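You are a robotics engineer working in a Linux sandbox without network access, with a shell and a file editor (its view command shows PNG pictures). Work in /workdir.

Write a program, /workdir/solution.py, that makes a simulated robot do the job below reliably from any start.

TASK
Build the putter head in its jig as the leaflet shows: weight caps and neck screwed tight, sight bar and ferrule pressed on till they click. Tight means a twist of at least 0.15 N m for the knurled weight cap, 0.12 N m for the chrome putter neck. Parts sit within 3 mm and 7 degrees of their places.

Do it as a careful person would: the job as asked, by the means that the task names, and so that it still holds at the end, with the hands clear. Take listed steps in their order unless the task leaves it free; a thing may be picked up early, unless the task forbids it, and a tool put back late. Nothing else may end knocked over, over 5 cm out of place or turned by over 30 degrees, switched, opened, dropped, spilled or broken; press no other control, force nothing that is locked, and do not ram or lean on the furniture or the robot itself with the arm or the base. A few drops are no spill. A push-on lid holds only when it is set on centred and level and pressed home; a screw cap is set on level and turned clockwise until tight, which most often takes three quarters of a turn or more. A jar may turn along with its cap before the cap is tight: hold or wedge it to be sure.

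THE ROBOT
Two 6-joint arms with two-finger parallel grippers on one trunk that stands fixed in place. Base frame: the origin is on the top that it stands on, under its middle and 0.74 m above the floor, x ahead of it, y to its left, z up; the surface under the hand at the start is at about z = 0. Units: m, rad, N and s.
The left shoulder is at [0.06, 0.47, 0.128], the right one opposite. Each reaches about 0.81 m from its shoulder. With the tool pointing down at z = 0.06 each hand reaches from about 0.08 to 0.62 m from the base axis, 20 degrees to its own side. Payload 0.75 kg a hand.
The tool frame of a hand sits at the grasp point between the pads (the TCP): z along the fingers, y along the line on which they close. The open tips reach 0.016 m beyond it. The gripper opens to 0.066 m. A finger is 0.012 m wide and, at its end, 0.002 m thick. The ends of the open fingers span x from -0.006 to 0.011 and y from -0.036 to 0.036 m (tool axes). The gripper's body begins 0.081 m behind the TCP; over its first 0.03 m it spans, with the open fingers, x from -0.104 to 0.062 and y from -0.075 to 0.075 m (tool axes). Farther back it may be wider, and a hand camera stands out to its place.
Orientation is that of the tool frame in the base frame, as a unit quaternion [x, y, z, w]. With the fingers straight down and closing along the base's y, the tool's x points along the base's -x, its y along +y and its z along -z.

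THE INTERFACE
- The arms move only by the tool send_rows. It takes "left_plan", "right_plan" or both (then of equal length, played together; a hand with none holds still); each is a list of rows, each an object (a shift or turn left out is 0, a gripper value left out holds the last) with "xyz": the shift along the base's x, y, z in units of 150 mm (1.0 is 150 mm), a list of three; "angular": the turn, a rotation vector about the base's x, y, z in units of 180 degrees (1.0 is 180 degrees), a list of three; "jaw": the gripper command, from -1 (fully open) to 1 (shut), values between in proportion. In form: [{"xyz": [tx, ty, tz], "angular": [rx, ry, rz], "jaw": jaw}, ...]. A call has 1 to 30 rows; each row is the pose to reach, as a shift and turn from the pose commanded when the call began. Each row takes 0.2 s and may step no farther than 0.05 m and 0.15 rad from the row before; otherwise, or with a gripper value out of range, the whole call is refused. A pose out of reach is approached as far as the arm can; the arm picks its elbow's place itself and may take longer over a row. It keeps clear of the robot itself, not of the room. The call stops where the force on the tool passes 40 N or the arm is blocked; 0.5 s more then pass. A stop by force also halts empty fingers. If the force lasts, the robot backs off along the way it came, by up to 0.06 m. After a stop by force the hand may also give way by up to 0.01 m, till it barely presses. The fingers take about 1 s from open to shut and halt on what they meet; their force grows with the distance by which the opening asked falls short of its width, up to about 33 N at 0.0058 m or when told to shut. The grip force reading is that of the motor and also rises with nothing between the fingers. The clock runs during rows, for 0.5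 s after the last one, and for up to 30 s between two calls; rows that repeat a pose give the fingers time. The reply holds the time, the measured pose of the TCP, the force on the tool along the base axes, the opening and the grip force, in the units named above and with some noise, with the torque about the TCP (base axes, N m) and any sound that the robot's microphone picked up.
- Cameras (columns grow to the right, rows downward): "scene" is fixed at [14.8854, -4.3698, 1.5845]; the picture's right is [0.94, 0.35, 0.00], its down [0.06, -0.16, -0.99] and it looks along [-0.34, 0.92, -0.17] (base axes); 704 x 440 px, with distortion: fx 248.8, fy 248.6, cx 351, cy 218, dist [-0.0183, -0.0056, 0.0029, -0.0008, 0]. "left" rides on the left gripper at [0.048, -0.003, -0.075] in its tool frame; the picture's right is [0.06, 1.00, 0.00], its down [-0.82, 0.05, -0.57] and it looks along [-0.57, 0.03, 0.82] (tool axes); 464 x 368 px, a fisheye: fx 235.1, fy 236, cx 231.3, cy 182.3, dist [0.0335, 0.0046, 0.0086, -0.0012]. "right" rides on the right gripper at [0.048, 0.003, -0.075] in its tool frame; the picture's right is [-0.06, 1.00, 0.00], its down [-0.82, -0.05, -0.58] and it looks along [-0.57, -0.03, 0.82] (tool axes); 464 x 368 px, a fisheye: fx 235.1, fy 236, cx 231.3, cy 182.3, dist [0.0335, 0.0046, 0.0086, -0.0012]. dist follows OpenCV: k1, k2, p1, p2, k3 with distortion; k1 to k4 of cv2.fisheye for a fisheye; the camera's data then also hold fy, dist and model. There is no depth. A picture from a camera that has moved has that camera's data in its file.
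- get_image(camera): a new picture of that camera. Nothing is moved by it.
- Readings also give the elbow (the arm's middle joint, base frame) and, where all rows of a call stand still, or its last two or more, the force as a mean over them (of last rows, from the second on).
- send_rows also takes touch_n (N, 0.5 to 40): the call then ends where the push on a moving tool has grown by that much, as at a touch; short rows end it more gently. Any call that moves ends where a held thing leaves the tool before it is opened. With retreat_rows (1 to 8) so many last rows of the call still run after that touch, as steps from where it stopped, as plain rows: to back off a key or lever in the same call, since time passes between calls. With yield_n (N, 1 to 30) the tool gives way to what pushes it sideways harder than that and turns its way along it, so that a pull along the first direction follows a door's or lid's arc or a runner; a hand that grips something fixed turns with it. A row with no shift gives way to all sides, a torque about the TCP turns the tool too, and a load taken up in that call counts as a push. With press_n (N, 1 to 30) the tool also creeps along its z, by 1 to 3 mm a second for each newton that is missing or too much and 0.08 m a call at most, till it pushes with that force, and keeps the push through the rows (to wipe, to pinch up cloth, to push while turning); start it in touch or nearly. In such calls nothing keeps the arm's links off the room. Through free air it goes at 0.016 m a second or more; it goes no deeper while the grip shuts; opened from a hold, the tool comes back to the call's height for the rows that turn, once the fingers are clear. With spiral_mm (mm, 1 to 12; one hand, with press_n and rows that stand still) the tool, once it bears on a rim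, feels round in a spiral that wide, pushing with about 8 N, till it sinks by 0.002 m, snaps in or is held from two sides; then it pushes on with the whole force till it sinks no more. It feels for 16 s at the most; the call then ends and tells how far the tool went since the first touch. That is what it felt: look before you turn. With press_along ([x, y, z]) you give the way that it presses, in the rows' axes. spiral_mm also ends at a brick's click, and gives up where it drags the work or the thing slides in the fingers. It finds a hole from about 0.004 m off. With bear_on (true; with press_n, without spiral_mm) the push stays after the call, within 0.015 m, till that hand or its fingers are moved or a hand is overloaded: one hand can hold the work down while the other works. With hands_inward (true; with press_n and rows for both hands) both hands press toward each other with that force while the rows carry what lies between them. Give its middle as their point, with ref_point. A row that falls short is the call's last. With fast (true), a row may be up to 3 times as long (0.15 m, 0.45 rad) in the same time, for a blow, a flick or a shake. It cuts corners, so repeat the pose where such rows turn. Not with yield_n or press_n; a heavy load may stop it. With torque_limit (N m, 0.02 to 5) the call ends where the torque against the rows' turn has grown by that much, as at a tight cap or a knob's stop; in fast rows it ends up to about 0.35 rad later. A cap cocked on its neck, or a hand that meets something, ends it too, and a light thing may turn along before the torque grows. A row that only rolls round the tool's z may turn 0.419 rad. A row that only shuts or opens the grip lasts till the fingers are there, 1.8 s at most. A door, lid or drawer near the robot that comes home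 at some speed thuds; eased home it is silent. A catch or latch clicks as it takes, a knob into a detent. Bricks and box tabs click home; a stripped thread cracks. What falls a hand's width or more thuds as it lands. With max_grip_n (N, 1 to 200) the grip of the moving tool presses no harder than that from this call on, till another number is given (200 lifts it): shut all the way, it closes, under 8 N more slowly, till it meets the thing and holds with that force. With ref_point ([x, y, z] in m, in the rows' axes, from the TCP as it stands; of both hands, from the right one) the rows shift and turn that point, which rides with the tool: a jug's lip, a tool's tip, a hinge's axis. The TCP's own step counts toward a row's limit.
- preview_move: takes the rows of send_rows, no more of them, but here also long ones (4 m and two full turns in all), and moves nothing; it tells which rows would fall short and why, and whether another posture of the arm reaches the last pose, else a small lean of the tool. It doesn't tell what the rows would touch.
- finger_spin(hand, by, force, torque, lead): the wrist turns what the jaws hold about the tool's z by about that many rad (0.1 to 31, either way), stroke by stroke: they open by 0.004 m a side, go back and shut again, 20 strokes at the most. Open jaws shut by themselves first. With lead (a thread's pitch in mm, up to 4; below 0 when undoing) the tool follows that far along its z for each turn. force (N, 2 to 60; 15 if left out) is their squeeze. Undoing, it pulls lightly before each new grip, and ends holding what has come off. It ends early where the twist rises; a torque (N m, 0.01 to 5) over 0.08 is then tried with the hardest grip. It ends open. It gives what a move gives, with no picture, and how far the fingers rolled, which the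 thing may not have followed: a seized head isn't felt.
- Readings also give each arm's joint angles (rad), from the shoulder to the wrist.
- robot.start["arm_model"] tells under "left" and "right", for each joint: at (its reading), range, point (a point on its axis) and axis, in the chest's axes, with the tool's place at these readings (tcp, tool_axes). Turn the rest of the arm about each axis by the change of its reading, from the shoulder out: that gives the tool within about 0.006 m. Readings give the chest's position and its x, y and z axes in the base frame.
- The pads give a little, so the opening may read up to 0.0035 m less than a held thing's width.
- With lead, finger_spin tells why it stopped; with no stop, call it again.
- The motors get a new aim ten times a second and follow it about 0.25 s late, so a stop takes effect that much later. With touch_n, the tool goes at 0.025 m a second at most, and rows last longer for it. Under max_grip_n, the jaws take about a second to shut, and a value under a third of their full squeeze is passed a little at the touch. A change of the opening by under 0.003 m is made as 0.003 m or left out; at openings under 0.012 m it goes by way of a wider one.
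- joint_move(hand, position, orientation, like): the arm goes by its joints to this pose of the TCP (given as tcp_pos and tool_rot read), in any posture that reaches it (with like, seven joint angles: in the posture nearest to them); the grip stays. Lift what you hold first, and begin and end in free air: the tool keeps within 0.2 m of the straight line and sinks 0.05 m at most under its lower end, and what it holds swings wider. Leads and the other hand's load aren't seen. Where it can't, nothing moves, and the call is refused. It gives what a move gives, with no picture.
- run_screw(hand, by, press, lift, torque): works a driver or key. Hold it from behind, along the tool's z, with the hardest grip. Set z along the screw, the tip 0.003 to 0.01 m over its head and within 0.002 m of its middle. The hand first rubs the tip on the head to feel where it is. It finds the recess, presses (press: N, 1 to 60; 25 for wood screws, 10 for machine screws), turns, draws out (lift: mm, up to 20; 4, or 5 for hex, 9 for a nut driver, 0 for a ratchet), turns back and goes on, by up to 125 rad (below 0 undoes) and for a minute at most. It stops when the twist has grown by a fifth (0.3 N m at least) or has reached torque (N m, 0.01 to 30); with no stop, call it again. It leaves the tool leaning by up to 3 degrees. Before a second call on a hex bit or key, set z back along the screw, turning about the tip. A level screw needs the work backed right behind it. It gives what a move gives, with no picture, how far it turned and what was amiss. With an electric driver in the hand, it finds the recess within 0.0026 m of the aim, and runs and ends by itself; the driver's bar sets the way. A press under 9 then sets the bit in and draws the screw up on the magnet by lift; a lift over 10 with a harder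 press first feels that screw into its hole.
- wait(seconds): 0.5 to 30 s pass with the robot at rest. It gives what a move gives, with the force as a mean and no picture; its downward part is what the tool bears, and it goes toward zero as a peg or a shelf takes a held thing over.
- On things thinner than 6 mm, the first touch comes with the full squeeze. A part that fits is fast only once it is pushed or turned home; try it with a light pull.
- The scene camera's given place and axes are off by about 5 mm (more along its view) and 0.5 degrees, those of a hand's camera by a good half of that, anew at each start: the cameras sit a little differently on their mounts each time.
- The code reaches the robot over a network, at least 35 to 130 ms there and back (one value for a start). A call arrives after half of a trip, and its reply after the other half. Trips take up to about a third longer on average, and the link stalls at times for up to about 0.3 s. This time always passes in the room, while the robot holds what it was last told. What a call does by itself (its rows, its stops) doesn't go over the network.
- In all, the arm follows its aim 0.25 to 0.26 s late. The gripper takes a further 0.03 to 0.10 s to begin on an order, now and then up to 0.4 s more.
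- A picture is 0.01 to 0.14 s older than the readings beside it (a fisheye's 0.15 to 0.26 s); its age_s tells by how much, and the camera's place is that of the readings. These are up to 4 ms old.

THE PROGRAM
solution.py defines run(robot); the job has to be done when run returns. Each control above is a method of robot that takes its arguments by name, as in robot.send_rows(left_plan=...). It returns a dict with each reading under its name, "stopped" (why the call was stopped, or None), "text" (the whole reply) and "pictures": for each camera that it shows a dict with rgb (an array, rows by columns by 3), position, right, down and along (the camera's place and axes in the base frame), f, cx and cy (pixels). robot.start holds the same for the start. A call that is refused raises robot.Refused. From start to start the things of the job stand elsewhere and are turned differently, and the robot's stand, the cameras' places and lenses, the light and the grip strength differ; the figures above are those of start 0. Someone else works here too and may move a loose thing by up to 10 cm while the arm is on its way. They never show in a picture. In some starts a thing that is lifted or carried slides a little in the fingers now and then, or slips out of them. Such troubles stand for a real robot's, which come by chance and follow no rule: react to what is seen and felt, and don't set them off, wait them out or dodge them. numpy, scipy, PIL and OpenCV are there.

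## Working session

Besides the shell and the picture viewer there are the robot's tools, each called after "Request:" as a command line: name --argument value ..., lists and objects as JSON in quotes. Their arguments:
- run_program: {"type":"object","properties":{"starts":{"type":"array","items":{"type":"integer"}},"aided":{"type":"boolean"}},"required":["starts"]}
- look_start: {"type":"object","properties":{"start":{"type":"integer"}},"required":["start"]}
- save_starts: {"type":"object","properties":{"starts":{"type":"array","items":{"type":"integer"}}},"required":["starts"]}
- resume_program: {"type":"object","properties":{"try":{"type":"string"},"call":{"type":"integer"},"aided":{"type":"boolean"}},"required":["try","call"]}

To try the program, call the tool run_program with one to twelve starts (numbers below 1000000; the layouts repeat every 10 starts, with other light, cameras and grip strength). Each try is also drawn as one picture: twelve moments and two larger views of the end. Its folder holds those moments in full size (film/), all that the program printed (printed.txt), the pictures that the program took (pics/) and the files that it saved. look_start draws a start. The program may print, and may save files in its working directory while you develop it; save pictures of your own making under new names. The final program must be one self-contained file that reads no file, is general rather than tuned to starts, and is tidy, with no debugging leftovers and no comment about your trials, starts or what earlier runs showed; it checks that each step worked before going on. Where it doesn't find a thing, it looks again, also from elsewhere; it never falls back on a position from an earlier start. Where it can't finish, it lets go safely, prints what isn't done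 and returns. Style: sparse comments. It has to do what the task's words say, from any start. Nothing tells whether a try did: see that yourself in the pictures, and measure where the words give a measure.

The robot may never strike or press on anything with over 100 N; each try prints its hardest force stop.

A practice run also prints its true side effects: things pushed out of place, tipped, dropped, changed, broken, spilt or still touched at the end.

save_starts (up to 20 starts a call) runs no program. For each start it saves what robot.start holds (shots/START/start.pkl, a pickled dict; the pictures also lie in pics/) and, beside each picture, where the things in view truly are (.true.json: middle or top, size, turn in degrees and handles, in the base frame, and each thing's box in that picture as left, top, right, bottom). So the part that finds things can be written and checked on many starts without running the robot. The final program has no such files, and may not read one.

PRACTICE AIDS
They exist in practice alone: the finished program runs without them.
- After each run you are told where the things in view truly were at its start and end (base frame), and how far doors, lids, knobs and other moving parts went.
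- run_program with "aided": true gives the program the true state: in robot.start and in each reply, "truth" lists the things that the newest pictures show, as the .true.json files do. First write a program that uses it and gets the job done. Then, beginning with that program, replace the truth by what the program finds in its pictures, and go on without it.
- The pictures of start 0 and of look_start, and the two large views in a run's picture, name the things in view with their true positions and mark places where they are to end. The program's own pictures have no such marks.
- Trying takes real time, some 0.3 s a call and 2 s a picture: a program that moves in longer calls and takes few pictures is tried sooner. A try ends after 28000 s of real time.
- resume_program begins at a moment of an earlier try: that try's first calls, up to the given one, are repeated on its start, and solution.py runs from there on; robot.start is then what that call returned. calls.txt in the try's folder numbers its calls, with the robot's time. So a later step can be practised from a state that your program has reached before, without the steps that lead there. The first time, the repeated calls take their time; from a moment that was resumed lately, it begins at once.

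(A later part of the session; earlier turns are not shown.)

Request:
run_program --starts '[200,206,220,230,240,221,223,225,227,229,222,224]'

```text
start 200: the program ran to its end; ended at 1402 s after 902 calls; force stops 0; side effects: none; picture: runs/022_start200/film.png
truly, at the start (base frame, m): black putter frame middle [0.368, -0.303, 0.018], turned 102.0 degrees; orange face insert middle [0.379, -0.513, 0.02], turned 65.0 degrees; blue damper block middle [0.355, 0.103, 0.015], turned 65.0 degrees; brass weight ring middle [0.448, 0.02, 0.012], turned 65.0 degrees; red weight ring middle [0.5, 0.128, 0.012], turned 65.0 degrees; brass weight ring middle [0.474, 0.074, 0.012], turned 65.0 degrees; red weight ring middle [0.526, 0.182, 0.012], turned 65.0 degrees; white crown plate middle [0.301, -0.478, 0.02], turned 65.0 degrees; knurled weight cap middle [0.394, 0.045, 0.014], turned 65.0 degrees; knurled weight cap middle [0.42, 0.1, 0.014], turned 65.0 degrees; red sight bar middle [0.4, 0.198, 0.013], turned 155.0 degrees; chrome putter neck middle [0.446, 0.154, 0.039], turned 65.0 degrees; black ferrule middle [0.471, 0.208, 0.016], turned 65.0 degrees; leaflet middle [0.166, -0.152, 0.133], turned 92.0 degrees; wooden peg board middle [0.435, 0.126, 0.008], turned 65.0 degrees; wooden plate rest middle [0.31, -0.482, 0.008], turned 65.0 degrees
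truly, at the end (base frame, m): black putter frame middle [0.365, -0.12, 0.032], turned 90.0 degrees; orange face insert middle [0.411, -0.12, 0.029], turned 90.0 degrees; red weight ring middle [0.333, -0.158, 0.03], turned 90.0 degrees; brass weight ring middle [0.333, -0.082, 0.022], turned -22.0 degrees; red weight ring middle [0.334, -0.082, 0.03], turned 51.0 degrees; white crown plate middle [0.364, -0.12, 0.038], turned 89.0 degrees; knurled weight cap middle [0.333, -0.081, 0.04], turned 31.0 degrees; knurled weight cap middle [0.333, -0.159, 0.04], turned -3.0 degrees; red sight bar middle [0.354, -0.12, 0.045], turned 89.0 degrees; chrome putter neck middle [0.399, -0.075, 0.071], turned 25.0 degrees; black ferrule middle [0.399, -0.075, 0.09], turned 8.0 degrees; wooden plate rest middle [0.31, -0.482, 0.008], turned 65.0 degrees
frame:26 dampe:28 face :34 brass:30 brass:27 red r:26 red r:30 weigh:162 weigh:167 crown:87 sight:30 neck:194 ferru:55 calls 902 pics 97 cpu 48

start 206: the program ran to its end; ended at 1397 s after 909 calls; force stops 0; side effects: none; picture: runs/022_start206/film.png
truly, at the start (base frame, m): black putter frame middle [0.166, 0.026, 0.018], turned -75.0 degrees; blue damper block middle [0.367, -0.302, 0.015], turned -84.0 degrees; brass weight ring middle [0.244, -0.28, 0.012], turned -84.0 degrees; red weight ring middle [0.256, -0.399, 0.012], turned -84.0 degrees; brass weight ring middle [0.25, -0.339, 0.012], turned -84.0 degrees; red weight ring middle [0.262, -0.459, 0.012], turned -84.0 degrees; white crown plate middle [0.222, 0.197, 0.02], turned -81.0 degrees; knurled weight cap middle [0.304, -0.274, 0.014], turned -84.0 degrees; knurled weight cap middle [0.31, -0.333, 0.014], turned -84.0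 degrees; red sight bar middle [0.378, -0.407, 0.013], turned 6.0 degrees; chrome putter neck middle [0.316, -0.393, 0.039], turned -84.0 degrees; black ferrule middle [0.322, -0.453, 0.016], turned -84.0 degrees; wooden peg board middle [0.31, -0.363, 0.008], turned -84.0 degrees; leaflet middle [0.549, -0.235, 0.133], turned -95.0 degrees; wooden plate rest middle [0.212, 0.195, 0.008], turned -81.0 degrees
truly, at the end (base frame, m): black putter frame middle [0.285, -0.13, 0.032], turned -90.0 degrees; orange face insert middle [0.239, -0.13, 0.029], turned -90.0 degrees; blue damper block middle [0.25, -0.131, 0.027], turned -90.0 degrees; white crown plate middle [0.286, -0.13, 0.038], turned -91.0 degrees; knurled weight cap middle [0.317, -0.169, 0.04], turned -55.0 degrees; red sight bar middle [0.295, -0.131, 0.045], turned -90.0 degrees; chrome putter neck middle [0.251, -0.175, 0.071], turned -36.0 degrees; black ferrule middle [0.251, -0.175, 0.09], turned -30.0 degrees; wooden peg board middle [0.312, -0.363, 0.008], turned -84.0 degrees; leaflet middle [0.549, -0.235, 0.133], turned -95.0 degrees; wooden plate rest middle [0.212, 0.195, 0.008], turned -81.0 degrees
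frame:30 dampe:28 face :35 brass:27 brass:26 red r:29 red r:26 weigh:147 weigh:146 crown:151 sight:31 neck:164 ferru:40 calls 909 pics 106 cpu 58

start 220: the program ran to its end; ended at 1337 s after 884 calls; force stops 0; side effects: none; picture: runs/022_start220/film.png
truly, at the start (base frame, m): black putter frame middle [0.368, -0.303, 0.018], turned 102.0 degrees; orange face insert middle [0.379, -0.513, 0.02], turned 65.0 degrees; blue damper block middle [0.355, 0.103, 0.015], turned 65.0 degrees; brass weight ring middle [0.448, 0.02, 0.012], turned 65.0 degrees; red weight ring middle [0.5, 0.128, 0.012], turned 65.0 degrees; brass weight ring middle [0.474, 0.074, 0.012], turned 65.0 degrees; red weight ring middle [0.526, 0.182, 0.012], turned 65.0 degrees; white crown plate middle [0.301, -0.478, 0.02], turned 65.0 degrees; knurled weight cap middle [0.394, 0.045, 0.014], turned 65.0 degrees; knurled weight cap middle [0.42, 0.1, 0.014], turned 65.0 degrees; red sight bar middle [0.4, 0.198, 0.013], turned 155.0 degrees; chrome putter neck middle [0.446, 0.154, 0.039], turned 65.0 degrees; black ferrule middle [0.471, 0.208, 0.016], turned 65.0 degrees; leaflet middle [0.166, -0.152, 0.133], turned 92.0 degrees; wooden peg board middle [0.435, 0.126, 0.008], turned 65.0 degrees; wooden plate rest middle [0.31, -0.482, 0.008], turned 65.0 degrees
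truly, at the end (base frame, m): black putter frame middle [0.365, -0.12, 0.032], turned 90.0 degrees; orange face insert middle [0.411, -0.119, 0.029], turned 90.0 degrees; brass weight ring middle [0.334, -0.158, 0.022], turned 53.0 degrees; red weight ring middle [0.333, -0.158, 0.03], turned 90.0 degrees; brass weight ring middle [0.332, -0.08, 0.022], turned -25.0 degrees; red weight ring middle [0.334, -0.081, 0.03], turned 52.0 degrees; white crown plate middle [0.364, -0.12, 0.038], turned 89.0 degrees; knurled weight cap middle [0.333, -0.081, 0.04], turned 28.0 degrees; knurled weight cap middle [0.333, -0.159, 0.04], turned 26.0 degrees; red sight bar middle [0.354, -0.12, 0.045], turned 90.0 degrees; chrome putter neck middle [0.399, -0.075, 0.071], turned 25.0 degrees; black ferrule middle [0.399, -0.075, 0.09], turned 30.0 degrees; wooden plate rest middle [0.31, -0.482, 0.008], turned 66.0 degrees
frame:33 dampe:34 face :33 brass:37 brass:29 red r:38 red r:29 weigh:164 weigh:163 crown:42 sight:48 neck:188 ferru:40 calls 884 pics 96 cpu 47

start 230: the program ran to its end; ended at 1463 s after 954 calls; force stops 0; side effects: none; picture: runs/022_start230/film.png
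truly, at the start (base frame, m): black putter frame middle [0.368, -0.303, 0.018], turned 102.0 degrees; orange face insert middle [0.379, -0.513, 0.02], turned 65.0 degrees; blue damper block middle [0.355, 0.103, 0.015], turned 65.0 degrees; brass weight ring middle [0.448, 0.02, 0.012], turned 65.0 degrees; red weight ring middle [0.5, 0.128, 0.012], turned 65.0 degrees; brass weight ring middle [0.474, 0.074, 0.012], turned 65.0 degrees; red weight ring middle [0.526, 0.182, 0.012], turned 65.0 degrees; white crown plate middle [0.301, -0.478, 0.02], turned 65.0 degrees; knurled weight cap middle [0.394, 0.045, 0.014], turned 65.0 degrees; knurled weight cap middle [0.42, 0.1, 0.014], turned 65.0 degrees; red sight bar middle [0.4, 0.198, 0.013], turned 155.0 degrees; chrome putter neck middle [0.446, 0.154, 0.039], turned 65.0 degrees; black ferrule middle [0.471, 0.208, 0.016], turned 65.0 degrees; leaflet middle [0.166, -0.152, 0.133], turned 92.0 degrees; wooden peg board middle [0.435, 0.126, 0.008], turned 65.0 degrees; wooden plate rest middle [0.31, -0.482, 0.008], turned 65.0 degrees
truly, at the end (base frame, m): black putter frame middle [0.365, -0.12, 0.032], turned 90.0 degrees; orange face insert middle [0.41, -0.119, 0.029], turned 90.0 degrees; brass weight ring middle [0.332, -0.158, 0.022], turned 21.0 degrees; red weight ring middle [0.333, -0.158, 0.03], turned 90.0 degrees; brass weight ring middle [0.332, -0.08, 0.022], turned -30.0 degrees; red weight ring middle [0.332, -0.081, 0.03], turned 64.0 degrees; white crown plate middle [0.364, -0.12, 0.038], turned 90.0 degrees; knurled weight cap middle [0.333, -0.081, 0.04], turned 30.0 degrees; knurled weight cap middle [0.333, -0.159, 0.04], turned 28.0 degrees; red sight bar middle [0.354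, -0.12, 0.045], turned 90.0 degrees; chrome putter neck middle [0.399, -0.075, 0.071], turned 24.0 degrees; black ferrule middle [0.399, -0.075, 0.09], turned 31.0 degrees; wooden plate rest middle [0.31, -0.482, 0.008], turned 66.0 degrees
frame:30 dampe:57 face :30 brass:35 brass:32 red r:32 red r:33 weigh:170 weigh:168 crown:67 sight:41 neck:213 ferru:40 calls 954 pics 100 cpu 49

start 240: the program ran to its end; ended at 1693 s after 1013 calls; force stops 3, the hardest at 58 N; side effects: none; picture: runs/022_start240/film.png
truly, at the start (base frame, m): black putter frame middle [0.368, -0.303, 0.018], turned 102.0 degrees; orange face insert middle [0.379, -0.513, 0.02], turned 65.0 degrees; blue damper block middle [0.355, 0.103, 0.015], turned 65.0 degrees; brass weight ring middle [0.448, 0.02, 0.012], turned 65.0 degrees; red weight ring middle [0.5, 0.128, 0.012], turned 65.0 degrees; brass weight ring middle [0.474, 0.074, 0.012], turned 65.0 degrees; red weight ring middle [0.526, 0.182, 0.012], turned 65.0 degrees; white crown plate middle [0.301, -0.478, 0.02], turned 65.0 degrees; knurled weight cap middle [0.394, 0.045, 0.014], turned 65.0 degrees; knurled weight cap middle [0.42, 0.1, 0.014], turned 65.0 degrees; red sight bar middle [0.4, 0.198, 0.013], turned 155.0 degrees; chrome putter neck middle [0.446, 0.154, 0.039], turned 65.0 degrees; black ferrule middle [0.471, 0.208, 0.016], turned 65.0 degrees; leaflet middle [0.166, -0.152, 0.133], turned 92.0 degrees; wooden peg board middle [0.435, 0.126, 0.008], turned 65.0 degrees; wooden plate rest middle [0.31, -0.482, 0.008], turned 65.0 degrees
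truly, at the end (base frame, m): black putter frame middle [0.365, -0.12, 0.032], turned 90.0 degrees; orange face insert middle [0.411, -0.121, 0.029], turned 90.0 degrees; brass weight ring middle [0.332, -0.159, 0.022], turned 54.0 degrees; red weight ring middle [0.333, -0.159, 0.03], turned 88.0 degrees; brass weight ring middle [0.334, -0.081, 0.022], turned 6.0 degrees; red weight ring middle [0.333, -0.081, 0.03], turned 48.0 degrees; white crown plate middle [0.364, -0.12, 0.038], turned 89.0 degrees; knurled weight cap middle [0.333, -0.081, 0.04], turned 13.0 degrees; knurled weight cap middle [0.333, -0.159, 0.04], turned 24.0 degrees; red sight bar middle [0.354, -0.12, 0.045], turned 90.0 degrees; chrome putter neck middle [0.399, -0.076, 0.071], turned 25.0 degrees; black ferrule middle [0.399, -0.076, 0.09], turned 36.0 degrees; wooden plate rest middle [0.311, -0.482, 0.008], turned 66.0 degrees
Not finished: the right arm was stopped. Not fitted: ferrule.
frame:24 dampe:40 face :41 brass:38 brass:64 red r:37 red r:30 weigh:161 weigh:170 crown:44 sight:32 neck:193 ferru:FAILED calls 1013 pics 133 cpu 115

start 221: the program ran to its end; ended at 1293 s after 849 calls; force stops 0; side effects: none; picture: runs/022_start221/film.png
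truly, at the start (base frame, m): black putter frame middle [0.248, 0.048, 0.018], turned -89.0 degrees; orange face insert middle [0.171, 0.206, 0.02], turned -99.0 degrees; blue damper block middle [0.382, -0.369, 0.015], turned -97.0 degrees; brass weight ring middle [0.267, -0.318, 0.012], turned -97.0 degrees; red weight ring middle [0.252, -0.437, 0.012], turned -97.0 degrees; brass weight ring middle [0.26, -0.378, 0.012], turned -97.0 degrees; red weight ring middle [0.244, -0.497, 0.012], turned -97.0 degrees; white crown plate middle [0.255, 0.193, 0.02], turned -99.0 degrees; knurled weight cap middle [0.327, -0.326, 0.014], turned -97.0 degrees; knurled weight cap middle [0.319, -0.386, 0.014], turned -97.0 degrees; red sight bar middle [0.368, -0.473, 0.013], turned -7.0 degrees; chrome putter neck middle [0.312, -0.445, 0.039], turned -97.0 degrees; black ferrule middle [0.304, -0.505, 0.016], turned -97.0 degrees; wooden peg board middle [0.313, -0.415, 0.008], turned -97.0 degrees; leaflet middle [0.584, -0.231, 0.133], turned -89.0 degrees; wooden plate rest middle [0.245, 0.194, 0.008], turned -99.0 degrees
truly, at the end (base frame, m): black putter frame middle [0.285, -0.13, 0.032], turned -90.0 degrees; orange face insert middle [0.239, -0.13, 0.029], turned -90.0 degrees; blue damper block middle [0.25, -0.13, 0.027], turned -90.0 degrees; red weight ring middle [0.317, -0.091, 0.03], turned -30.0 degrees; brass weight ring middle [0.316, -0.17, 0.022], turned -81.0 degrees; red weight ring middle [0.317, -0.169, 0.03], turned -30.0 degrees; white crown plate middle [0.286, -0.13, 0.038], turned -90.0 degrees; knurled weight cap middle [0.317, -0.169, 0.04], turned -76.0 degrees; knurled weight cap middle [0.317, -0.091, 0.04], turned -53.0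 degrees; red sight bar middle [0.296, -0.13, 0.045], turned -90.0 degrees; chrome putter neck middle [0.251, -0.176, 0.071], turned -38.0 degrees; black ferrule middle [0.251, -0.176, 0.09], turned -30.0 degrees; wooden peg board middle [0.314, -0.415, 0.008], turned -97.0 degrees; wooden plate rest middle [0.244, 0.194, 0.008], turned -99.0 degrees; leaflet middle [0.584, -0.231, 0.133], turned -89.0 degrees
frame:28 dampe:31 face :33 brass:32 brass:28 red r:33 red r:32 weigh:185 weigh:146 crown:54 sight:28 neck:185 ferru:29 calls 849 pics 100 cpu 37

start 223: the program ran to its end; ended at 1259 s after 823 calls; force stops 0; side effects: none; picture: runs/022_start223/film.png
truly, at the start (base frame, m): black putter frame middle [0.318, 0.06, 0.018], turned -94.0 degrees; orange face insert middle [0.104, 0.215, 0.02], turned -87.0 degrees; blue damper block middle [0.376, -0.306, 0.015], turned -90.0 degrees; brass weight ring middle [0.256, -0.271, 0.012], turned -90.0 degrees; red weight ring middle [0.257, -0.391, 0.012], turned -90.0 degrees; brass weight ring middle [0.257, -0.331, 0.012], turned -90.0 degrees; red weight ring middle [0.257, -0.451, 0.012], turned -90.0 degrees; white crown plate middle [0.189, 0.22, 0.02], turned -87.0 degrees; knurled weight cap middle [0.316, -0.271, 0.014], turned -90.0 degrees; knurled weight cap middle [0.317, -0.331, 0.014], turned -90.0 degrees; red sight bar middle [0.377, -0.411, 0.013], turned 0.0 degrees; chrome putter neck middle [0.317, -0.391, 0.039], turned -90.0 degrees; black ferrule middle [0.317, -0.451, 0.016], turned -90.0 degrees; wooden peg board middle [0.314, -0.361, 0.008], turned -90.0 degrees; leaflet middle [0.55, -0.131, 0.133], turned -96.0 degrees; wooden plate rest middle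 [0.179, 0.22, 0.008], turned -87.0 degrees
truly, at the end (base frame, m): black putter frame middle [0.285, -0.13, 0.032], turned -90.0 degrees; orange face insert middle [0.239, -0.13, 0.029], turned -90.0 degrees; blue damper block middle [0.25, -0.131, 0.027], turned -90.0 degrees; brass weight ring middle [0.317, -0.091, 0.022], turned -98.0 degrees; red weight ring middle [0.317, -0.092, 0.03], turned -52.0 degrees; red weight ring middle [0.316, -0.17, 0.03], turned -30.0 degrees; white crown plate middle [0.286, -0.13, 0.038], turned -90.0 degrees; knurled weight cap middle [0.317, -0.169, 0.04], turned -65.0 degrees; knurled weight cap middle [0.317, -0.091, 0.04], turned -63.0 degrees; red sight bar middle [0.296, -0.13, 0.045], turned -90.0 degrees; chrome putter neck middle [0.251, -0.176, 0.071], turned -38.0 degrees; black ferrule middle [0.251, -0.176, 0.09], turned -32.0 degrees; wooden peg board middle [0.315, -0.361, 0.008], turned -90.0 degrees; wooden plate rest middle [0.179, 0.219, 0.008], turned -87.0 degrees
frame:31 dampe:42 face :28 brass:28 brass:37 red r:37 red r:32 weigh:144 weigh:140 crown:62 sight:31 neck:173 ferru:33 calls 823 pics 97 cpu 37

start 225: the program ran to its end; ended at 1219 s after 799 calls; force stops 0; side effects: none; picture: runs/022_start225/film.png
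truly, at the start (base frame, m): black putter frame middle [0.14, 0.005, 0.018], turned -122.0 degrees; orange face insert middle [0.285, 0.12, 0.02], turned -80.0 degrees; blue damper block middle [0.349, -0.32, 0.015], turned -91.0 degrees; brass weight ring middle [0.229, -0.283, 0.012], turned -91.0 degrees; red weight ring middle [0.228, -0.403, 0.012], turned -91.0 degrees; brass weight ring middle [0.228, -0.343, 0.012], turned -91.0 degrees; red weight ring middle [0.227, -0.463, 0.012], turned -91.0 degrees; white crown plate middle [0.369, 0.135, 0.02], turned -80.0 degrees; knurled weight cap middle [0.289, -0.284, 0.014], turned -91.0 degrees; knurled weight cap middle [0.288, -0.344, 0.014], turned -91.0 degrees; red sight bar middle [0.347, -0.425, 0.013], turned -1.0 degrees; chrome putter neck middle [0.288, -0.404, 0.039], turned -91.0 degrees; black ferrule middle [0.287, -0.464, 0.016], turned -91.0 degrees; wooden peg board middle [0.285, -0.374, 0.008], turned -91.0 degrees; leaflet middle [0.544, -0.203, 0.133], turned -103.0 degrees; wooden plate rest middle [0.359, 0.133, 0.008], turned -80.0 degrees
truly, at the end (base frame, m): black putter frame middle [0.285, -0.13, 0.032], turned -90.0 degrees; orange face insert middle [0.239, -0.13, 0.029], turned -90.0 degrees; brass weight ring middle [0.318, -0.091, 0.022], turned -100.0 degrees; red weight ring middle [0.317, -0.091, 0.03], turned -51.0 degrees; brass weight ring middle [0.317, -0.169, 0.022], turned -80.0 degrees; red weight ring middle [0.316, -0.169, 0.03], turned -30.0 degrees; white crown plate middle [0.286, -0.131, 0.038], turned -91.0 degrees; knurled weight cap middle [0.317, -0.169, 0.04], turned -55.0 degrees; knurled weight cap middle [0.317, -0.091, 0.04], turned -60.0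 degrees; red sight bar middle [0.296, -0.131, 0.045], turned -91.0 degrees; chrome putter neck middle [0.251, -0.175, 0.071], turned -36.0 degrees; black ferrule middle [0.251, -0.175, 0.09], turned -31.0 degrees; wooden peg board middle [0.288, -0.373, 0.008], turned -91.0 degrees; leaflet middle [0.544, -0.203, 0.133], turned -103.0 degrees
frame:27 dampe:27 face :37 brass:25 brass:31 red r:36 red r:27 weigh:139 weigh:152 crown:58 sight:36 neck:167 ferru:32 calls 799 pics 97 cpu 36

start 227: the program ran to its end; ended at 1256 s after 812 calls; force stops 0; side effects: none; picture: runs/022_start227/film.png
truly, at the start (base frame, m): black putter frame middle [0.29, 0.063, 0.018], turned -89.0 degrees; orange face insert middle [0.147, 0.223, 0.02], turned -92.0 degrees; blue damper block middle [0.382, -0.306, 0.015], turned -76.0 degrees; brass weight ring middle [0.257, -0.3, 0.012], turned -76.0 degrees; red weight ring middle [0.285, -0.417, 0.012], turned -76.0 degrees; brass weight ring middle [0.271, -0.358, 0.012], turned -76.0 degrees; red weight ring middle [0.299, -0.475, 0.012], turned -76.0 degrees; white crown plate middle [0.232, 0.219, 0.02], turned -92.0 degrees; knurled weight cap middle [0.315, -0.286, 0.014], turned -76.0 degrees; knurled weight cap middle [0.329, -0.344, 0.014], turned -76.0 degrees; red sight bar middle [0.406, -0.408, 0.013], turned 14.0 degrees; chrome putter neck middle [0.343, -0.403, 0.039], turned -76.0 degrees; black ferrule middle [0.357, -0.461, 0.016], turned -76.0 degrees; wooden peg board middle [0.334, -0.374, 0.008], turned -76.0 degrees; leaflet middle [0.565, -0.168, 0.133], turned -91.0 degrees; wooden plate rest middle [0.222, 0.219, 0.008], turned -92.0 degrees
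truly, at the end (base frame, m): black putter frame middle [0.285, -0.129, 0.032], turned -90.0 degrees; orange face insert middle [0.24, -0.129, 0.029], turned -90.0 degrees; blue damper block middle [0.251, -0.129, 0.027], turned -90.0 degrees; brass weight ring middle [0.317, -0.091, 0.022], turned -51.0 degrees; red weight ring middle [0.317, -0.09, 0.03], turned -9.0 degrees; brass weight ring middle [0.318, -0.168, 0.022], turned -81.0 degrees; red weight ring middle [0.318, -0.169, 0.03], turned -30.0 degrees; white crown plate middle [0.286, -0.13, 0.038], turned -90.0 degrees; knurled weight cap middle [0.317, -0.168, 0.04], turned -61.0 degrees; knurled weight cap middle [0.317, -0.09, 0.04], turned -32.0 degrees; red sight bar middle [0.296, -0.13, 0.045], turned -90.0 degrees; chrome putter neck middle [0.251, -0.175, 0.071], turned -37.0 degrees; black ferrule middle [0.251, -0.175, 0.09], turned -52.0 degrees; wooden peg board middle [0.336, -0.373, 0.008], turned -77.0 degrees; wooden plate rest middle [0.222, 0.219, 0.008], turned -92.0 degrees
frame:27 dampe:32 face :30 brass:30 brass:31 red r:30 red r:30 weigh:155 weigh:139 crown:60 sight:36 neck:173 ferru:34 calls 812 pics 97 cpu 36

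start 229: the program ran to its end; ended at 1177 s after 792 calls; force stops 0; side effects: none; picture: runs/022_start229/film.png
truly, at the start (base frame, m): black putter frame middle [0.157, 0.023, 0.018], turned -73.0 degrees; orange face insert middle [0.329, 0.079, 0.02], turned -54.0 degrees; blue damper block middle [0.331, -0.345, 0.015], turned -95.0 degrees; brass weight ring middle [0.215, -0.299, 0.012], turned -95.0 degrees; red weight ring middle [0.204, -0.418, 0.012], turned -95.0 degrees; brass weight ring middle [0.21, -0.358, 0.012], turned -95.0 degrees; red weight ring middle [0.199, -0.478, 0.012], turned -95.0 degrees; white crown plate middle [0.397, 0.129, 0.02], turned -54.0 degrees; knurled weight cap middle [0.275, -0.304, 0.014], turned -95.0 degrees; knurled weight cap middle [0.269, -0.364, 0.014], turned -95.0 degrees; red sight bar middle [0.322, -0.449, 0.013], turned -5.0 degrees; chrome putter neck middle [0.264, -0.424, 0.039], turned -95.0 degrees; black ferrule middle [0.258, -0.483, 0.016], turned -95.0 degrees; wooden peg board middle [0.264, -0.394, 0.008], turned -95.0 degrees; leaflet middle [0.535, -0.234, 0.133], turned -97.0 degrees; wooden plate rest middle [0.389, 0.123, 0.008], turned -54.0 degrees
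truly, at the end (base frame, m): black putter frame middle [0.285, -0.13, 0.032], turned -91.0 degrees; orange face insert middle [0.24, -0.13, 0.029], turned -91.0 degrees; blue damper block middle [0.251, -0.13, 0.027], turned -91.0 degrees; brass weight ring middle [0.318, -0.091, 0.022], turned -97.0 degrees; red weight ring middle [0.317, -0.092, 0.03], turned -59.0 degrees; brass weight ring middle [0.317, -0.169, 0.022], turned -130.0 degrees; red weight ring middle [0.317, -0.169, 0.03], turned -31.0 degrees; white crown plate middle [0.286, -0.13, 0.038], turned -90.0 degrees; knurled weight cap middle [0.317, -0.17, 0.04], turned -93.0 degrees; knurled weight cap middle [0.317, -0.092, 0.04], turned -63.0 degrees; red sight bar middle [0.296, -0.13, 0.045], turned -91.0 degrees; chrome putter neck middle [0.251, -0.175, 0.071], turned -39.0 degrees; black ferrule middle [0.251, -0.175, 0.09], turned -30.0 degrees; wooden peg board middle [0.264, -0.393, 0.008], turned -95.0 degrees; leaflet middle [0.535, -0.234, 0.133], turned -97.0 degrees
frame:28 dampe:26 face :33 brass:33 brass:24 red r:27 red r:38 weigh:147 weigh:155 crown:31 sight:37 neck:180 ferru:28 calls 792 pics 92 cpu 34

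start 222: the program ran to its end; ended at 1361 s after 857 calls; force stops 1, the hardest at 40 N; side effects: none; picture: runs/022_start222/film.png
truly, at the start (base frame, m): black putter frame middle [0.178, 0.061, 0.018], turned -97.0 degrees; orange face insert middle [0.115, 0.194, 0.02], turned -63.0 degrees; blue damper block middle [0.334, -0.345, 0.015], turned -77.0 degrees; brass weight ring middle [0.209, -0.339, 0.012], turned -77.0 degrees; red weight ring middle [0.236, -0.455, 0.012], turned -77.0 degrees; brass weight ring middle [0.222, -0.397, 0.012], turned -77.0 degrees; red weight ring middle [0.25, -0.514, 0.012], turned -77.0 degrees; white crown plate middle [0.191, 0.232, 0.02], turned -63.0 degrees; knurled weight cap middle [0.267, -0.325, 0.014], turned -77.0 degrees; knurled weight cap middle [0.281, -0.383, 0.014], turned -77.0 degrees; red sight bar middle [0.357, -0.448, 0.013], turned 13.0 degrees; chrome putter neck middle [0.294, -0.442, 0.039], turned -77.0 degrees; black ferrule middle [0.308, -0.5, 0.016], turned -77.0 degrees; wooden peg board middle [0.285, -0.413, 0.008], turned -77.0 degrees; leaflet middle [0.519, -0.218, 0.133], turned -88.0 degrees; wooden plate rest middle [0.182, 0.228, 0.008], turned -63.0 degrees
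truly, at the end (base frame, m): black putter frame middle [0.235, -0.13, 0.032], turned -91.0 degrees; orange face insert middle [0.189, -0.129, 0.029], turned -90.0 degrees; blue damper block middle [0.2, -0.13, 0.027], turned -90.0 degrees; brass weight ring middle [0.268, -0.091, 0.022], turned -53.0 degrees; red weight ring middle [0.268, -0.091, 0.03], turned -31.0 degrees; red weight ring middle [0.266, -0.169, 0.03], turned -10.0 degrees; white crown plate middle [0.236, -0.13, 0.038], turned -90.0 degrees; knurled weight cap middle [0.267, -0.169, 0.04], turned -58.0 degrees; knurled weight cap middle [0.267, -0.091, 0.04], turned -54.0 degrees; red sight bar middle [0.246, -0.13, 0.045], turned -91.0 degrees; chrome putter neck middle [0.201, -0.175, 0.071], turned -39.0 degrees; black ferrule middle [0.201, -0.175, 0.09], turned -5.0 degrees; wooden peg board middle [0.285, -0.413, 0.008], turned -77.0 degrees; leaflet middle [0.519, -0.218, 0.133], turned -88.0 degrees; wooden plate rest middle [0.182, 0.227, 0.008], turned -63.0 degrees
frame:26 dampe:26 face :31 brass:30 brass:23 red r:26 red r:27 weigh:160 weigh:142 crown:87 sight:37 neck:211 ferru:26 calls 857 pics 111 cpu 51

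start 224: the program ran to its end; ended at 1245 s after 829 calls; force stops 0; side effects: none; picture: runs/022_start224/film.png
truly, at the start (base frame, m): black putter frame middle [0.303, 0.06, 0.018], turned -89.0 degrees; orange face insert middle [0.122, 0.216, 0.02], turned -89.0 degrees; blue damper block middle [0.309, -0.32, 0.015], turned -88.0 degrees; brass weight ring middle [0.188, -0.289, 0.012], turned -88.0 degrees; red weight ring middle [0.192, -0.409, 0.012], turned -88.0 degrees; brass weight ring middle [0.19, -0.349, 0.012], turned -88.0 degrees; red weight ring middle [0.194, -0.469, 0.012], turned -88.0 degrees; white crown plate middle [0.207, 0.217, 0.02], turned -89.0 degrees; knurled weight cap middle [0.248, -0.287, 0.014], turned -88.0 degrees; knurled weight cap middle [0.25, -0.347, 0.014], turned -88.0 degrees; red sight bar middle [0.313, -0.425, 0.013], turned 2.0 degrees; chrome putter neck middle [0.252, -0.407, 0.039], turned -88.0 degrees; black ferrule middle [0.254, -0.467, 0.016], turned -88.0 degrees; wooden peg board middle [0.248, -0.377, 0.008], turned -88.0 degrees; wooden plate rest middle [0.197, 0.217, 0.008], turned -89.0 degrees; leaflet middle [0.543, -0.048, 0.133], turned -86.0 degrees
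truly, at the end (base frame, m): black putter frame middle [0.285, -0.13, 0.032], turned -90.0 degrees; orange face insert middle [0.24, -0.129, 0.029], turned -91.0 degrees; blue damper block middle [0.25, -0.129, 0.027], turned -91.0 degrees; brass weight ring middle [0.317, -0.091, 0.022], turned -99.0 degrees; red weight ring middle [0.317, -0.092, 0.03], turned -51.0 degrees; brass weight ring middle [0.317, -0.169, 0.022], turned -81.0 degrees; red weight ring middle [0.317, -0.169, 0.03], turned -29.0 degrees; white crown plate middle [0.287, -0.13, 0.038], turned -91.0 degrees; knurled weight cap middle [0.317, -0.169, 0.04], turned -63.0 degrees; knurled weight cap middle [0.317, -0.091, 0.04], turned -64.0 degrees; red sight bar middle [0.297, -0.13, 0.045], turned -91.0 degrees; chrome putter neck middle [0.251, -0.175, 0.071], turned -38.0 degrees; black ferrule middle [0.251, -0.175, 0.09], turned -30.0 degrees; wooden peg board middle [0.25, -0.376, 0.008], turned -88.0 degrees; wooden plate rest middle [0.197, 0.217, 0.008], turned -89.0 degrees
frame:25 dampe:31 face :42 brass:35 brass:34 red r:26 red r:30 weigh:147 weigh:137 crown:64 sight:31 neck:192 ferru:30 calls 829 pics 97 cpu 36
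```

```bash
cd /workdir && python3 tools/stats.py 22; awk '/STEP 12/,0' runs/022_start240/notes.txt | grep -v "steer\|orient\|frame\|rank\|route" | cut -c1-230 | head -90
```

```text
frame        locate - - - hold 0.40/0.42/0.63 swing max 0.4 probes [ 0 12]
damper       locate 0.80/0.81/0.83 0.76/0.78/0.81 0.52/0.55/0.65 hold 0.45/0.52/0.62 swing max 1.8 probes [ 0 12]
face insert  locate 0.80/0.80/0.86 0.76/0.79/0.85 0.55/0.58/0.68 hold 0.59/0.65/0.69 swing max 2.2 probes [ 0 12]
brass ring   locate 0.57/0.59/0.68 0.53/0.61/0.69 0.51/0.53/0.60 hold 0.49/0.54/0.60 swing max 0.2 probes [ 0 23]
red ring     locate 0.64/0.66/0.70 0.64/0.70/0.74 0.60/0.63/0.69 hold 0.53/0.56/0.64 swing max 0.2 probes [ 0 24]
weight cap   locate 0.62/0.65/0.71 0.60/0.63/0.71 0.48/0.54/0.65 hold 0.55/0.59/0.66 swing max 0.1 probes [ 0 23]
crown plate  locate 0.67/0.73/0.80 0.65/0.70/0.79 0.69/0.70/0.74 hold 0.43/0.54/0.77 swing max 1.1 probes [0 0 7 1 0 1 0 0 1 0 0 0 0 0 0 1]
sight bar    locate 0.59/0.68/0.76 0.57/0.62/0.74 0.62/0.65/0.69 hold 0.65/0.69/0.78 swing max 2.4 probes [ 0 11  1]
neck         locate 0.59/0.61/0.62 0.59/0.59/0.62 0.49/0.54/0.56 hold 0.36/0.43/0.61 swing max 7.0 probes [ 0 10  0  1]
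ferrule      locate 0.68/0.70/0.80 0.63/0.67/0.79 0.63/0.67/0.72 hold 0.43/0.48/0.60 swing max 0.1 probes [ 0 10  0  1]
rolled back z [ 3.94  6.92  8.32 14.19]
weight cap tight [0.22  0.253 0.28  0.37 ]
neck tight [0.21  0.234 0.285 0.35 ]
1 22_start221 weight cap Failed('the right arm was stopped')
1 22_start222 crown plate Lost('the crown plate slipped out of the fingers')
1 22_start222 neck Failed('the right arm was stopped')
1 22_start240 brass ring Lost('the brass ring slipped out of the fingers')
1 22_start240 ferrule Lost('the ferrule slipped out of the fingers')
3 22_start240 ferrule Failed('the right arm was stopped')
#878 === STEP 12 ferrule
#878 plan ferrule (0, 0) left lean 28 w 14.00 True (470.3 212.9 30.9 y-24.9 t28.0) (402.4 -69.5 105.2 y-60.0 t28.0)
#882 locate ferrule 0.71 [-0.14 0.10 -0.00 | -0.00 0.00 -0.03]
#884 locate ferrule 0.70 [0.07 -0.03 -0.00 | -0.00 -0.00 0.05]
#888 shut 12.50 [ 0.3  0.1 -0.4]
#888  in hand vs plan [0.74 0.00 0.57 | -0.00 0.54 0.00]
#892 hold ferrule 0.48 [-0.29 -0.03 -0.53 | -0.00 -0.00 0.00] 12.50
#894 hold ferrule 0.49 [-0.01 -0.03 -0.02 | -0.00 -0.00 0.00] 12.50
#896 hold ferrule 0.54 [0.01 0.01 0.01 | -0.00 -0.00 0.00] 12.50
#899 PROBE ferrule [0.00 0.00 0.00 | 0.00 0.00 0.00] -> [0.62 -0.72 0.70 | -0.03 0.21 0.04] [-6.8 10.1  3.4]
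#900  WIGGLE (1, 3) [0.61 -0.10 -6.29 | 0.64 0.62 0.04] [-0.4  0.7  2.3]
#901 descended ferrule 2.03 [ 5.2 -8.3  3.6]
#902  push 14 1.81 [ 2.6 -4.7 13.8] 12.50
#903  push 20 1.56 [ 3.9 -7.2 18.5] 12.50
#904 REPLY send_rows stopped in row 4 (left hand): the held thing left the tool; the commanded pose is now the measured one | heard: snap / stopped in row 4 (left hand): the held thing left the tool; the commanded pose is now the 
#904 TROUBLE ferrule Lost('the ferrule slipped out of the fingers')
#919 find ferrule 0.08 (0, 0) (405.1 -73.5 82.3 y29.9 t0.0)
#927 find ferrule 0.35 (0, 0) (404.9 -72.8 82.3 y30.4 t0.0)
#934 find ferrule 0.26 (0, 0) (404.1 -75.3 82.3 y30.0 t0.0)
#955 REPLY send_rows stopped in row 2 (right hand): the force on the tool passed its limit at 53 N (the readings are from after the stop); the commanded pose is now the measured one | stopped in row 2 (right hand): the force on th
#955 TROUBLE ferrule Failed('the right arm was stopped')
#984 REPLY send_rows stopped in row 24 (right hand): the force on the tool passed its limit at 58 N (the readings are from after the stop); the commanded pose is now the measured one | stopped in row 24 (right hand): the force on 
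#984 TROUBLE ferrule Failed('the right arm was stopped')
#1009 REPLY send_rows stopped in row 4 (right hand): the force on the tool passed its limit at 47 N (the readings are from after the stop); the commanded pose is now the measured one | stopped in row 4 (right hand): the force on t
#1009 TROUBLE ferrule Failed('the right arm was stopped')
#1011 STEP FAILED ferrule the right arm was stopped
```

```bash
cd /workdir && grep -n "REPLY" runs/022_start222/notes.txt | cut -c1-260; grep -n "REPLY" runs/022_start240/notes.txt | cut -c1-260
```

```text
481:#535 REPLY send_rows stopped in row 3 (right hand): the held thing left the tool; the commanded pose is now the measured one | stopped in row 3 (right hand): the held thing left the tool; the commanded pose is now the measured one
546:#614 REPLY send_rows None | heard: snap
577:#640 REPLY send_rows stopped in row 5 (right hand): the force on the tool passed its limit at 40 N (the readings are from after the stop); the commanded pose is now the measured one | stopped in row 5 (right hand): the force on the tool passed its limit at
772:#851 REPLY send_rows None | heard: snap
144:#159 REPLY send_rows stopped in row 5 (left hand): the held thing left the tool; the commanded pose is now the measured one | stopped in row 5 (left hand): the held thing left the tool; the commanded pose is now the measured one
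585:#680 REPLY send_rows None | heard: snap
763:#904 REPLY send_rows stopped in row 4 (left hand): the held thing left the tool; the commanded pose is now the measured one | heard: snap / stopped in row 4 (left hand): the held thing left the tool; the commanded pose is now the measured one
1030:#955 REPLY send_rows stopped in row 2 (right hand): the force on the tool passed its limit at 53 N (the readings are from after the stop); the commanded pose is now the measured one | stopped in row 2 (right hand): the force on the tool passed its limit a
1186:#984 REPLY send_rows stopped in row 24 (right hand): the force on the tool passed its limit at 58 N (the readings are from after the stop); the commanded pose is now the measured one | stopped in row 24 (right hand): the force on the tool passed its limit
1324:#1009 REPLY send_rows stopped in row 4 (right hand): the force on the tool passed its limit at 47 N (the readings are from after the stop); the commanded pose is now the measured one | stopped in row 4 (right hand): the force on the tool passed its limit 
```

```bash
cd /workdir && cat tools/calls.py; python3 tools/calls.py 22:240 950 958; python3 tools/calls.py 22:240 981 986;  python3 tools/calls.py 22:240 1006 1011; grep -n "route" runs/022_start240/notes.txt | tail -32 | cut -c1-100
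```

```text
"""calls.py RUN:START a b : joint angles, tcp, force per call"""
import sys,pickle,glob,numpy as np
np.set_printoptions(suppress=True,linewidth=200,precision=1)
r,s=sys.argv[1].split(':');L=pickle.load(open(f'/workdir/runs/{int(r):03d}_start{s}/log.pkl','rb'))['calls']
for n in range(int(sys.argv[2]),int(sys.argv[3])+1):
    name,k,rep=L[n-1]
    if name!='send_rows': print(n,name);continue
    side='left' if 'left_plan' in k else 'right';rows=k[side+'_plan'];e=rows[-1]
    print(n,side[0],len(rows),'cmd',np.array(e['xyz'])*150,np.array(e['angular'])*180,'jaw',None if 'jaw' not in e else round((1-e['jaw'])*33,1),'| tcp',np.array(rep[side+'_tcp_pos'])*1e3,'q6 %.2f'%rep[side+'_joint angles'][-1],'w %.1f'%(rep[side+'_gripper_width']*1e3),'F',np.array(rep[side+'_ft_force']),'Tz %.2f'%rep[side+'_wrist_torque'][2],'STOP' if rep['stopped'] else '',rep.get('heard') or '')
950 get_image
951 l 12 cmd [-196.7  -31.6   -3.1] [-21.4   1.4  -1.2] jaw 66.0 | tcp [105.5 153.  158.3] q6 -0.21 w 66.0 F [ 1.1 -6.   1.2] Tz -0.02  
952 get_image
953 l 23 cmd [230.4 422.6  39. ] [ 14.   18.9 109.9] jaw None | tcp [331.9 571.8 196.8] q6 -0.01 w 66.0 F [-2.6 -1.5 -2.1] Tz -0.09  
954 r 24 cmd [-238.6  239.5   17.7] [-11.9 -13.9  16.8] jaw 66.0 | tcp [  89.4 -326.5  235.4] q6 1.81 w 64.4 F [ 5.2 -5.7 30.7] Tz 0.05  
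955 r 6 cmd [-40.5  21.3 -65.6] [ 4.7 -4.4  3.5] jaw 66.0 | tcp [  84.1 -317.6  231.6] q6 1.89 w 66.0 F [-0.3 -0.2  1.4] Tz -0.24 STOP 
956 r 2 cmd [0.1 1.1 1.1] [ 0.9  0.1 -1.3] jaw None | tcp [  86.7 -322.5  232.4] q6 1.88 w 66.0 F [ 0.6 -1.3 -2.5] Tz 0.07  
957 r 3 cmd [ 2.8 -3.4  7.3] [-1.2  0.6 -1.5] jaw None | tcp [  88.9 -326.4  239.9] q6 1.87 w 66.0 F [-0.9 -2.5 -4. ] Tz -0.05  
958 r 24 cmd [ 228.3 -219.2  -24.7] [  7.5  16.1 -11.7] jaw None | tcp [ 316.7 -542.4  219.6] q6 0.13 w 66.0 F [ 0.1 -0.2  2.4] Tz -0.08  
981 r 24 cmd [  4.8 304.2 -27.8] [ -1.7   2.1 -59.1] jaw 66.0 | tcp [ 328.8 -269.8  166.6] q6 2.07 w 66.0 F [-4.2 -4.4 -1.9] Tz 0.12  
982 r 6 cmd [-33.7  50.   -6.7] [ -0.4   0.5 -10.2] jaw 66.0 | tcp [ 296.5 -218.6  160.4] q6 2.42 w 66.0 F [-1.8 -3.5 -0.3] Tz 0.06  
983 get_image
984 r 24 cmd [-252.5  -98.8   11.6] [-16.5 -14.5  87.1] jaw 66.0 | tcp [  61.7 -316.2  205.2] q6 2.16 w 66.0 F [ 2.7  0.9 -2.5] Tz -0.46 STOP 
985 r 3 cmd [4.4 0.9 0.2] [ 0.9 -1.1 -2.3] jaw None | tcp [  62.3 -317.   205.8] q6 2.18 w 66.0 F [ 0.6 -1.1 -1.1] Tz 0.01  
986 r 3 cmd [ 0.7 -0.   8.9] [ 0.7 -0.  -0.9] jaw None | tcp [  63.5 -317.3  213.3] q6 2.19 w 66.0 F [ 0.4  0.  -3.9] Tz 0.01  
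1006 l 24 cmd [-51.2 467.5  42.8] [10.2 14.3 90.2] jaw None | tcp [401.2 515.4 201.4] q6 -0.16 w 66.0 F [ 6.8 -0.2  1.4] Tz -0.11  
1007 l 6 cmd [-70.2  55.   -8.4] [ 1.6  2.9 19.6] jaw None | tcp [330.6 570.6 194.7] q6 -0.01 w 66.0 F [5.5 2.  2.2] Tz -0.01  
1008 r 24 cmd [-240.7  240.    17.3] [-11.8 -13.2  16.7] jaw 66.0 | tcp [  82.9 -328.6  224.4] q6 1.80 w 66.0 F [2.9 0.7 2.4] Tz 0.09  
1009 r 6 cmd [-40.6  21.3 -65.7] [ 4.6 -4.5  3.5] jaw 66.0 | tcp [  66.5 -314.9  206. ] q6 2.00 w 66.0 F [-0.4 -2.7  1.9] Tz -0.28 STOP 
1010 r 2 cmd [-0.8 -2.8  0.5] [-0.2  0.3 -1.5] jaw None | tcp [  66.3 -317.3  206.4] q6 2.02 w 66.0 F [ 2.2  1.1 -0.2] Tz -0.03  
1011 r 3 cmd [-0.  -1.3  8.7] [ 0.3  0.2 -0.9] jaw None | tcp [  66.1 -319.4  212.7] q6 2.02 w 66.0 F [ 1.3 -0.4 -2. ] Tz -0.08  
946:#938 route right 0 15.60 35.60 1 1
966:#941 route right 0 16.75 36.75 1 1
986:#943 route right 0 42.51 62.51 1 1
987:#945 route left 0 63.00 83.00 1 1
1004:#948 route left 0 63.00 83.00 1 1
1018:#950 route left 0 0.01 20.01 1 1
1028:#952 route left 0 19.29 39.29 1 1
1029:#953 route right 0.24 -26.02 -39.19 1 1
1032:#957 route right 0.24 -13.32 -16.63 1 1
1033:#959 route left 0 1.86 9.55 1 1
1045:#961 route left 0.10 4.00 10.68 1 1
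1059:#964 route left 0 8.12 28.12 1 1
1076:#966 route left 0 27.58 47.58 1 1
1096:#968 route left 0.06 1.65 21.65 1 1
1106:#970 route left 0 3.49 22.99 1 1
1122:#972 route left 0.01 1.32 21.32 1 1
1132:#974 route left 0.10 12.13 32.13 1 1
1147:#976 route left 0 63.00 83.00 1 1
1164:#978 route left 0 63.00 83.00 1 1
1165:#980 route right 0 39.46 59.46 1 1
1185:#983 route right 0.16 0.78 14.47 1 1
1188:#986 route right 0.24 -15.58 -31.15 1 1
1208:#988 route right 0 16.07 36.07 1 1
1228:#991 route right 0 16.81 36.81 1 1
1248:#995 route right 0 29.09 49.09 1 1
1268:#997 route right 0 14.49 34.49 1 1
1288:#999 route right 0 16.87 36.87 1 1
1289:#1001 route left 0 49.66 69.66 1 1
1309:#1003 route left 0 57.98 77.98 1 1
1322:#1005 route left 0 63.00 83.00 1 1
1323:#1007 route right 0.24 -25.83 -38.72 1 1
1327:#1011 route right 0.24 -9.47 -25.98 1 1
```

```bash
cd /workdir && sed -n 560,580p runs/022_start222/notes.txt | cut -c1-300; python3 tools/calls.py 22:222 634 643; grep -n -B12 "TROUBLE" runs/022_start221/notes.txt | cut -c1-330
```

```text
#627 orient right peg board 0.73 [-0.06 -0.22 -0.16 | 0.01 0.01 0.03] global [-0.25 -0.03 0.27 | 0.33 -0.06 -0.05]
#627 locate neck 0.61 [-0.03 0.01 0.00 | 0.00 0.00 0.09]
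#627  in hand vs plan [-0.26 -0.10 -0.11 | 0.13 0.15 -0.58]
#629 route right 0 1.67 18.63 1 1
#631 orient right jig 0.64 [0.24 -0.20 -0.40 | -0.18 -0.03 -0.03] global [0.24 -0.20 -0.40 | -0.18 -0.03 -0.03]
#631  frame 0.51 (0.4 5.2 14.0 y-0.1 t0.0)
#631 hold neck 0.44 [0.23 -0.16 -0.54 | -0.15 -5.89 -0.01] 11.80
#631  slid? 0.49 [4.87 0.08 -1.88 | -0.02 -3.32 0.00]
#633 orient right jig 0.63 [0.09 -0.12 0.16 | -0.10 -0.01 -0.08] global [0.33 -0.34 -0.24 | -0.28 -0.04 -0.11]
#633  frame 0.50 (0.4 5.2 14.0 y0.1 t0.0)
#633 hold neck 0.36 [0.05 0.18 -0.47 | 0.00 -1.06 0.00] 11.50
#633  slid? 0.37 [0.39 0.19 -1.34 | 0.06 -1.22 0.01]
#635 orient right jig 0.60 [-0.02 -0.40 -0.31 | 0.34 -0.11 0.11] global [0.29 -0.72 -0.56 | 0.07 -0.15 0.00]
#635  frame 0.48 (0.2 5.3 14.0 y0.1 t0.0)
#635 hold neck 0.36 [-0.03 0.09 0.16 | -0.01 -0.27 0.00] 11.50
#635  slid? 0.37 [-0.05 0.09 0.25 | -0.07 -0.01 -0.00]
#639  steer 4 4 [1.07 1.68 0.  ] 6.56 [ 0.99 -0.58  0.31]
#640 REPLY send_rows stopped in row 5 (right hand): the force on the tool passed its limit at 40 N (the readings are from after the stop); the commanded pose is now the measured one | stopped in row 5 (right hand): the force on the tool passed its limit at 40 N (the readings are from after the stop)
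#640 TROUBLE neck Failed('the right arm was stopped')
#641 route right 0 2.56 20.50 1 1
#643 hold neck 0.31 [-0.01 0.11 0.18 | 0.08 -0.25 0.01] 10.90
634 r 3 cmd [ 0.8  0.9 -7.5] [-0.6  0.5  0. ] jaw None | tcp [ 208.6 -174.7   77.4] q6 0.14 w 11.5 F [ -6.4 -11.6  17.1] Tz -0.06  
635 get_image
636 r 3 cmd [-3.  -3.4 -4.5] [-1.5  0.5  0. ] jaw None | tcp [ 208.7 -174.7   77.4] q6 0.14 w 11.5 F [-4.  -7.3 20.4] Tz -0.03  
637 r 2 cmd [-0.4 -1.4 -3.4] [-0.7  0.3 -0.1] jaw None | tcp [ 208.7 -174.7   77.4] q6 0.14 w 11.5 F [-5.6 -9.1 25.5] Tz -0.07  
638 r 2 cmd [-0.  -0.1 -2.4] [-0.4  0.2 -0. ] jaw None | tcp [ 208.7 -174.6   77.4] q6 0.14 w 11.5 F [ -5.4 -10.5  27.5] Tz -0.09  
639 r 3 cmd [-0.2 -2.9 -5.4] [-0.3  0.3 -0.7] jaw None | tcp [ 208.8 -174.5   77.1] q6 0.14 w 11.5 F [-4.  -6.1 35.1] Tz 0.06  
640 r 5 cmd [-0.9  0.4 -8.3] [-1.7  0.8  0.4] jaw None | tcp [ 209.9 -173.2   75.5] q6 0.14 w 12.5 F [1.6 4.1 1.7] Tz 0.04 STOP 
641 r 6 cmd [ 3.2  8.7 38. ] [ 2.6 -1.2 -0.3] jaw None | tcp [ 212.3 -168.6  106.6] q6 0.14 w 10.9 F [ 0.6 -0.2 -4.2] Tz 0.08  
642 r 16 cmd [ 26.7 189.7 -71.2] [-1.5  0.5 -0.4] jaw None | tcp [240.9  21.5  38.6] q6 0.24 w 10.9 F [ -3.4 -11.9  -0.4] Tz 0.08  
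643 get_image
312-#339  twist 1.68 0.06 [-0.11  0.    0.18] h 4.09 2.15 [-1.2 -1.   3.9] 21.80
313-#340  twist 1.98 0.02 [ 0.07 -0.17  0.14] h 4.14 2.01 [-0.7  0.5  0.3] 21.80
314-#341  twist 2.28 -0.01 [-0.07 -0.08  0.12] h 4.05 1.73 [0.4 0.3 1.9] 21.80
315-#342  twist 2.58 0.08 [-0.07 -0.03  0.2 ] h 3.82 2.06 [0.9 1.3 3. ] 21.80
316-#343  twist 2.75 0.12 [-0.1   0.01  0.25] h 3.74 2.10 [2.7 2.2 4.6] 21.80
317-#346  steer 1 1 [-1.07 -1.16  0.  ] 0.40 [-0.63  0.55  0.01]
318-#348  rolled back [1.37 0.41 6.7 ] [-2.9 -1.6 -0.6] [ 0.05 -0.07 -0.04]
319-#352  steer 4 3 [-0.25 -0.03  0.  ] 0.85 [0.18 0.09 0.01]
320-#353 shut 22.40 [ 1.1  0.  -0.2]
321-#355  twist -2.20 0.20 [0.06 0.03 0.32] h 4.85 1.16 [-0.4 -1.3  2.8] 22.40
322-#356  twist -2.09 -0.07 [-0.02  0.02  0.05] h 4.77 2.97 [ 1.7 -1.4  2.5] 22.10
323-#357 REPLY send_rows stopped in row 4 (right hand): the held thing left the tool; the commanded pose is now the measured one | stopped in row 4 (right hand): the held thing left the tool; the commanded pose is now the measured one
324:#357 TROUBLE weight cap Failed('the right arm was stopped')
```

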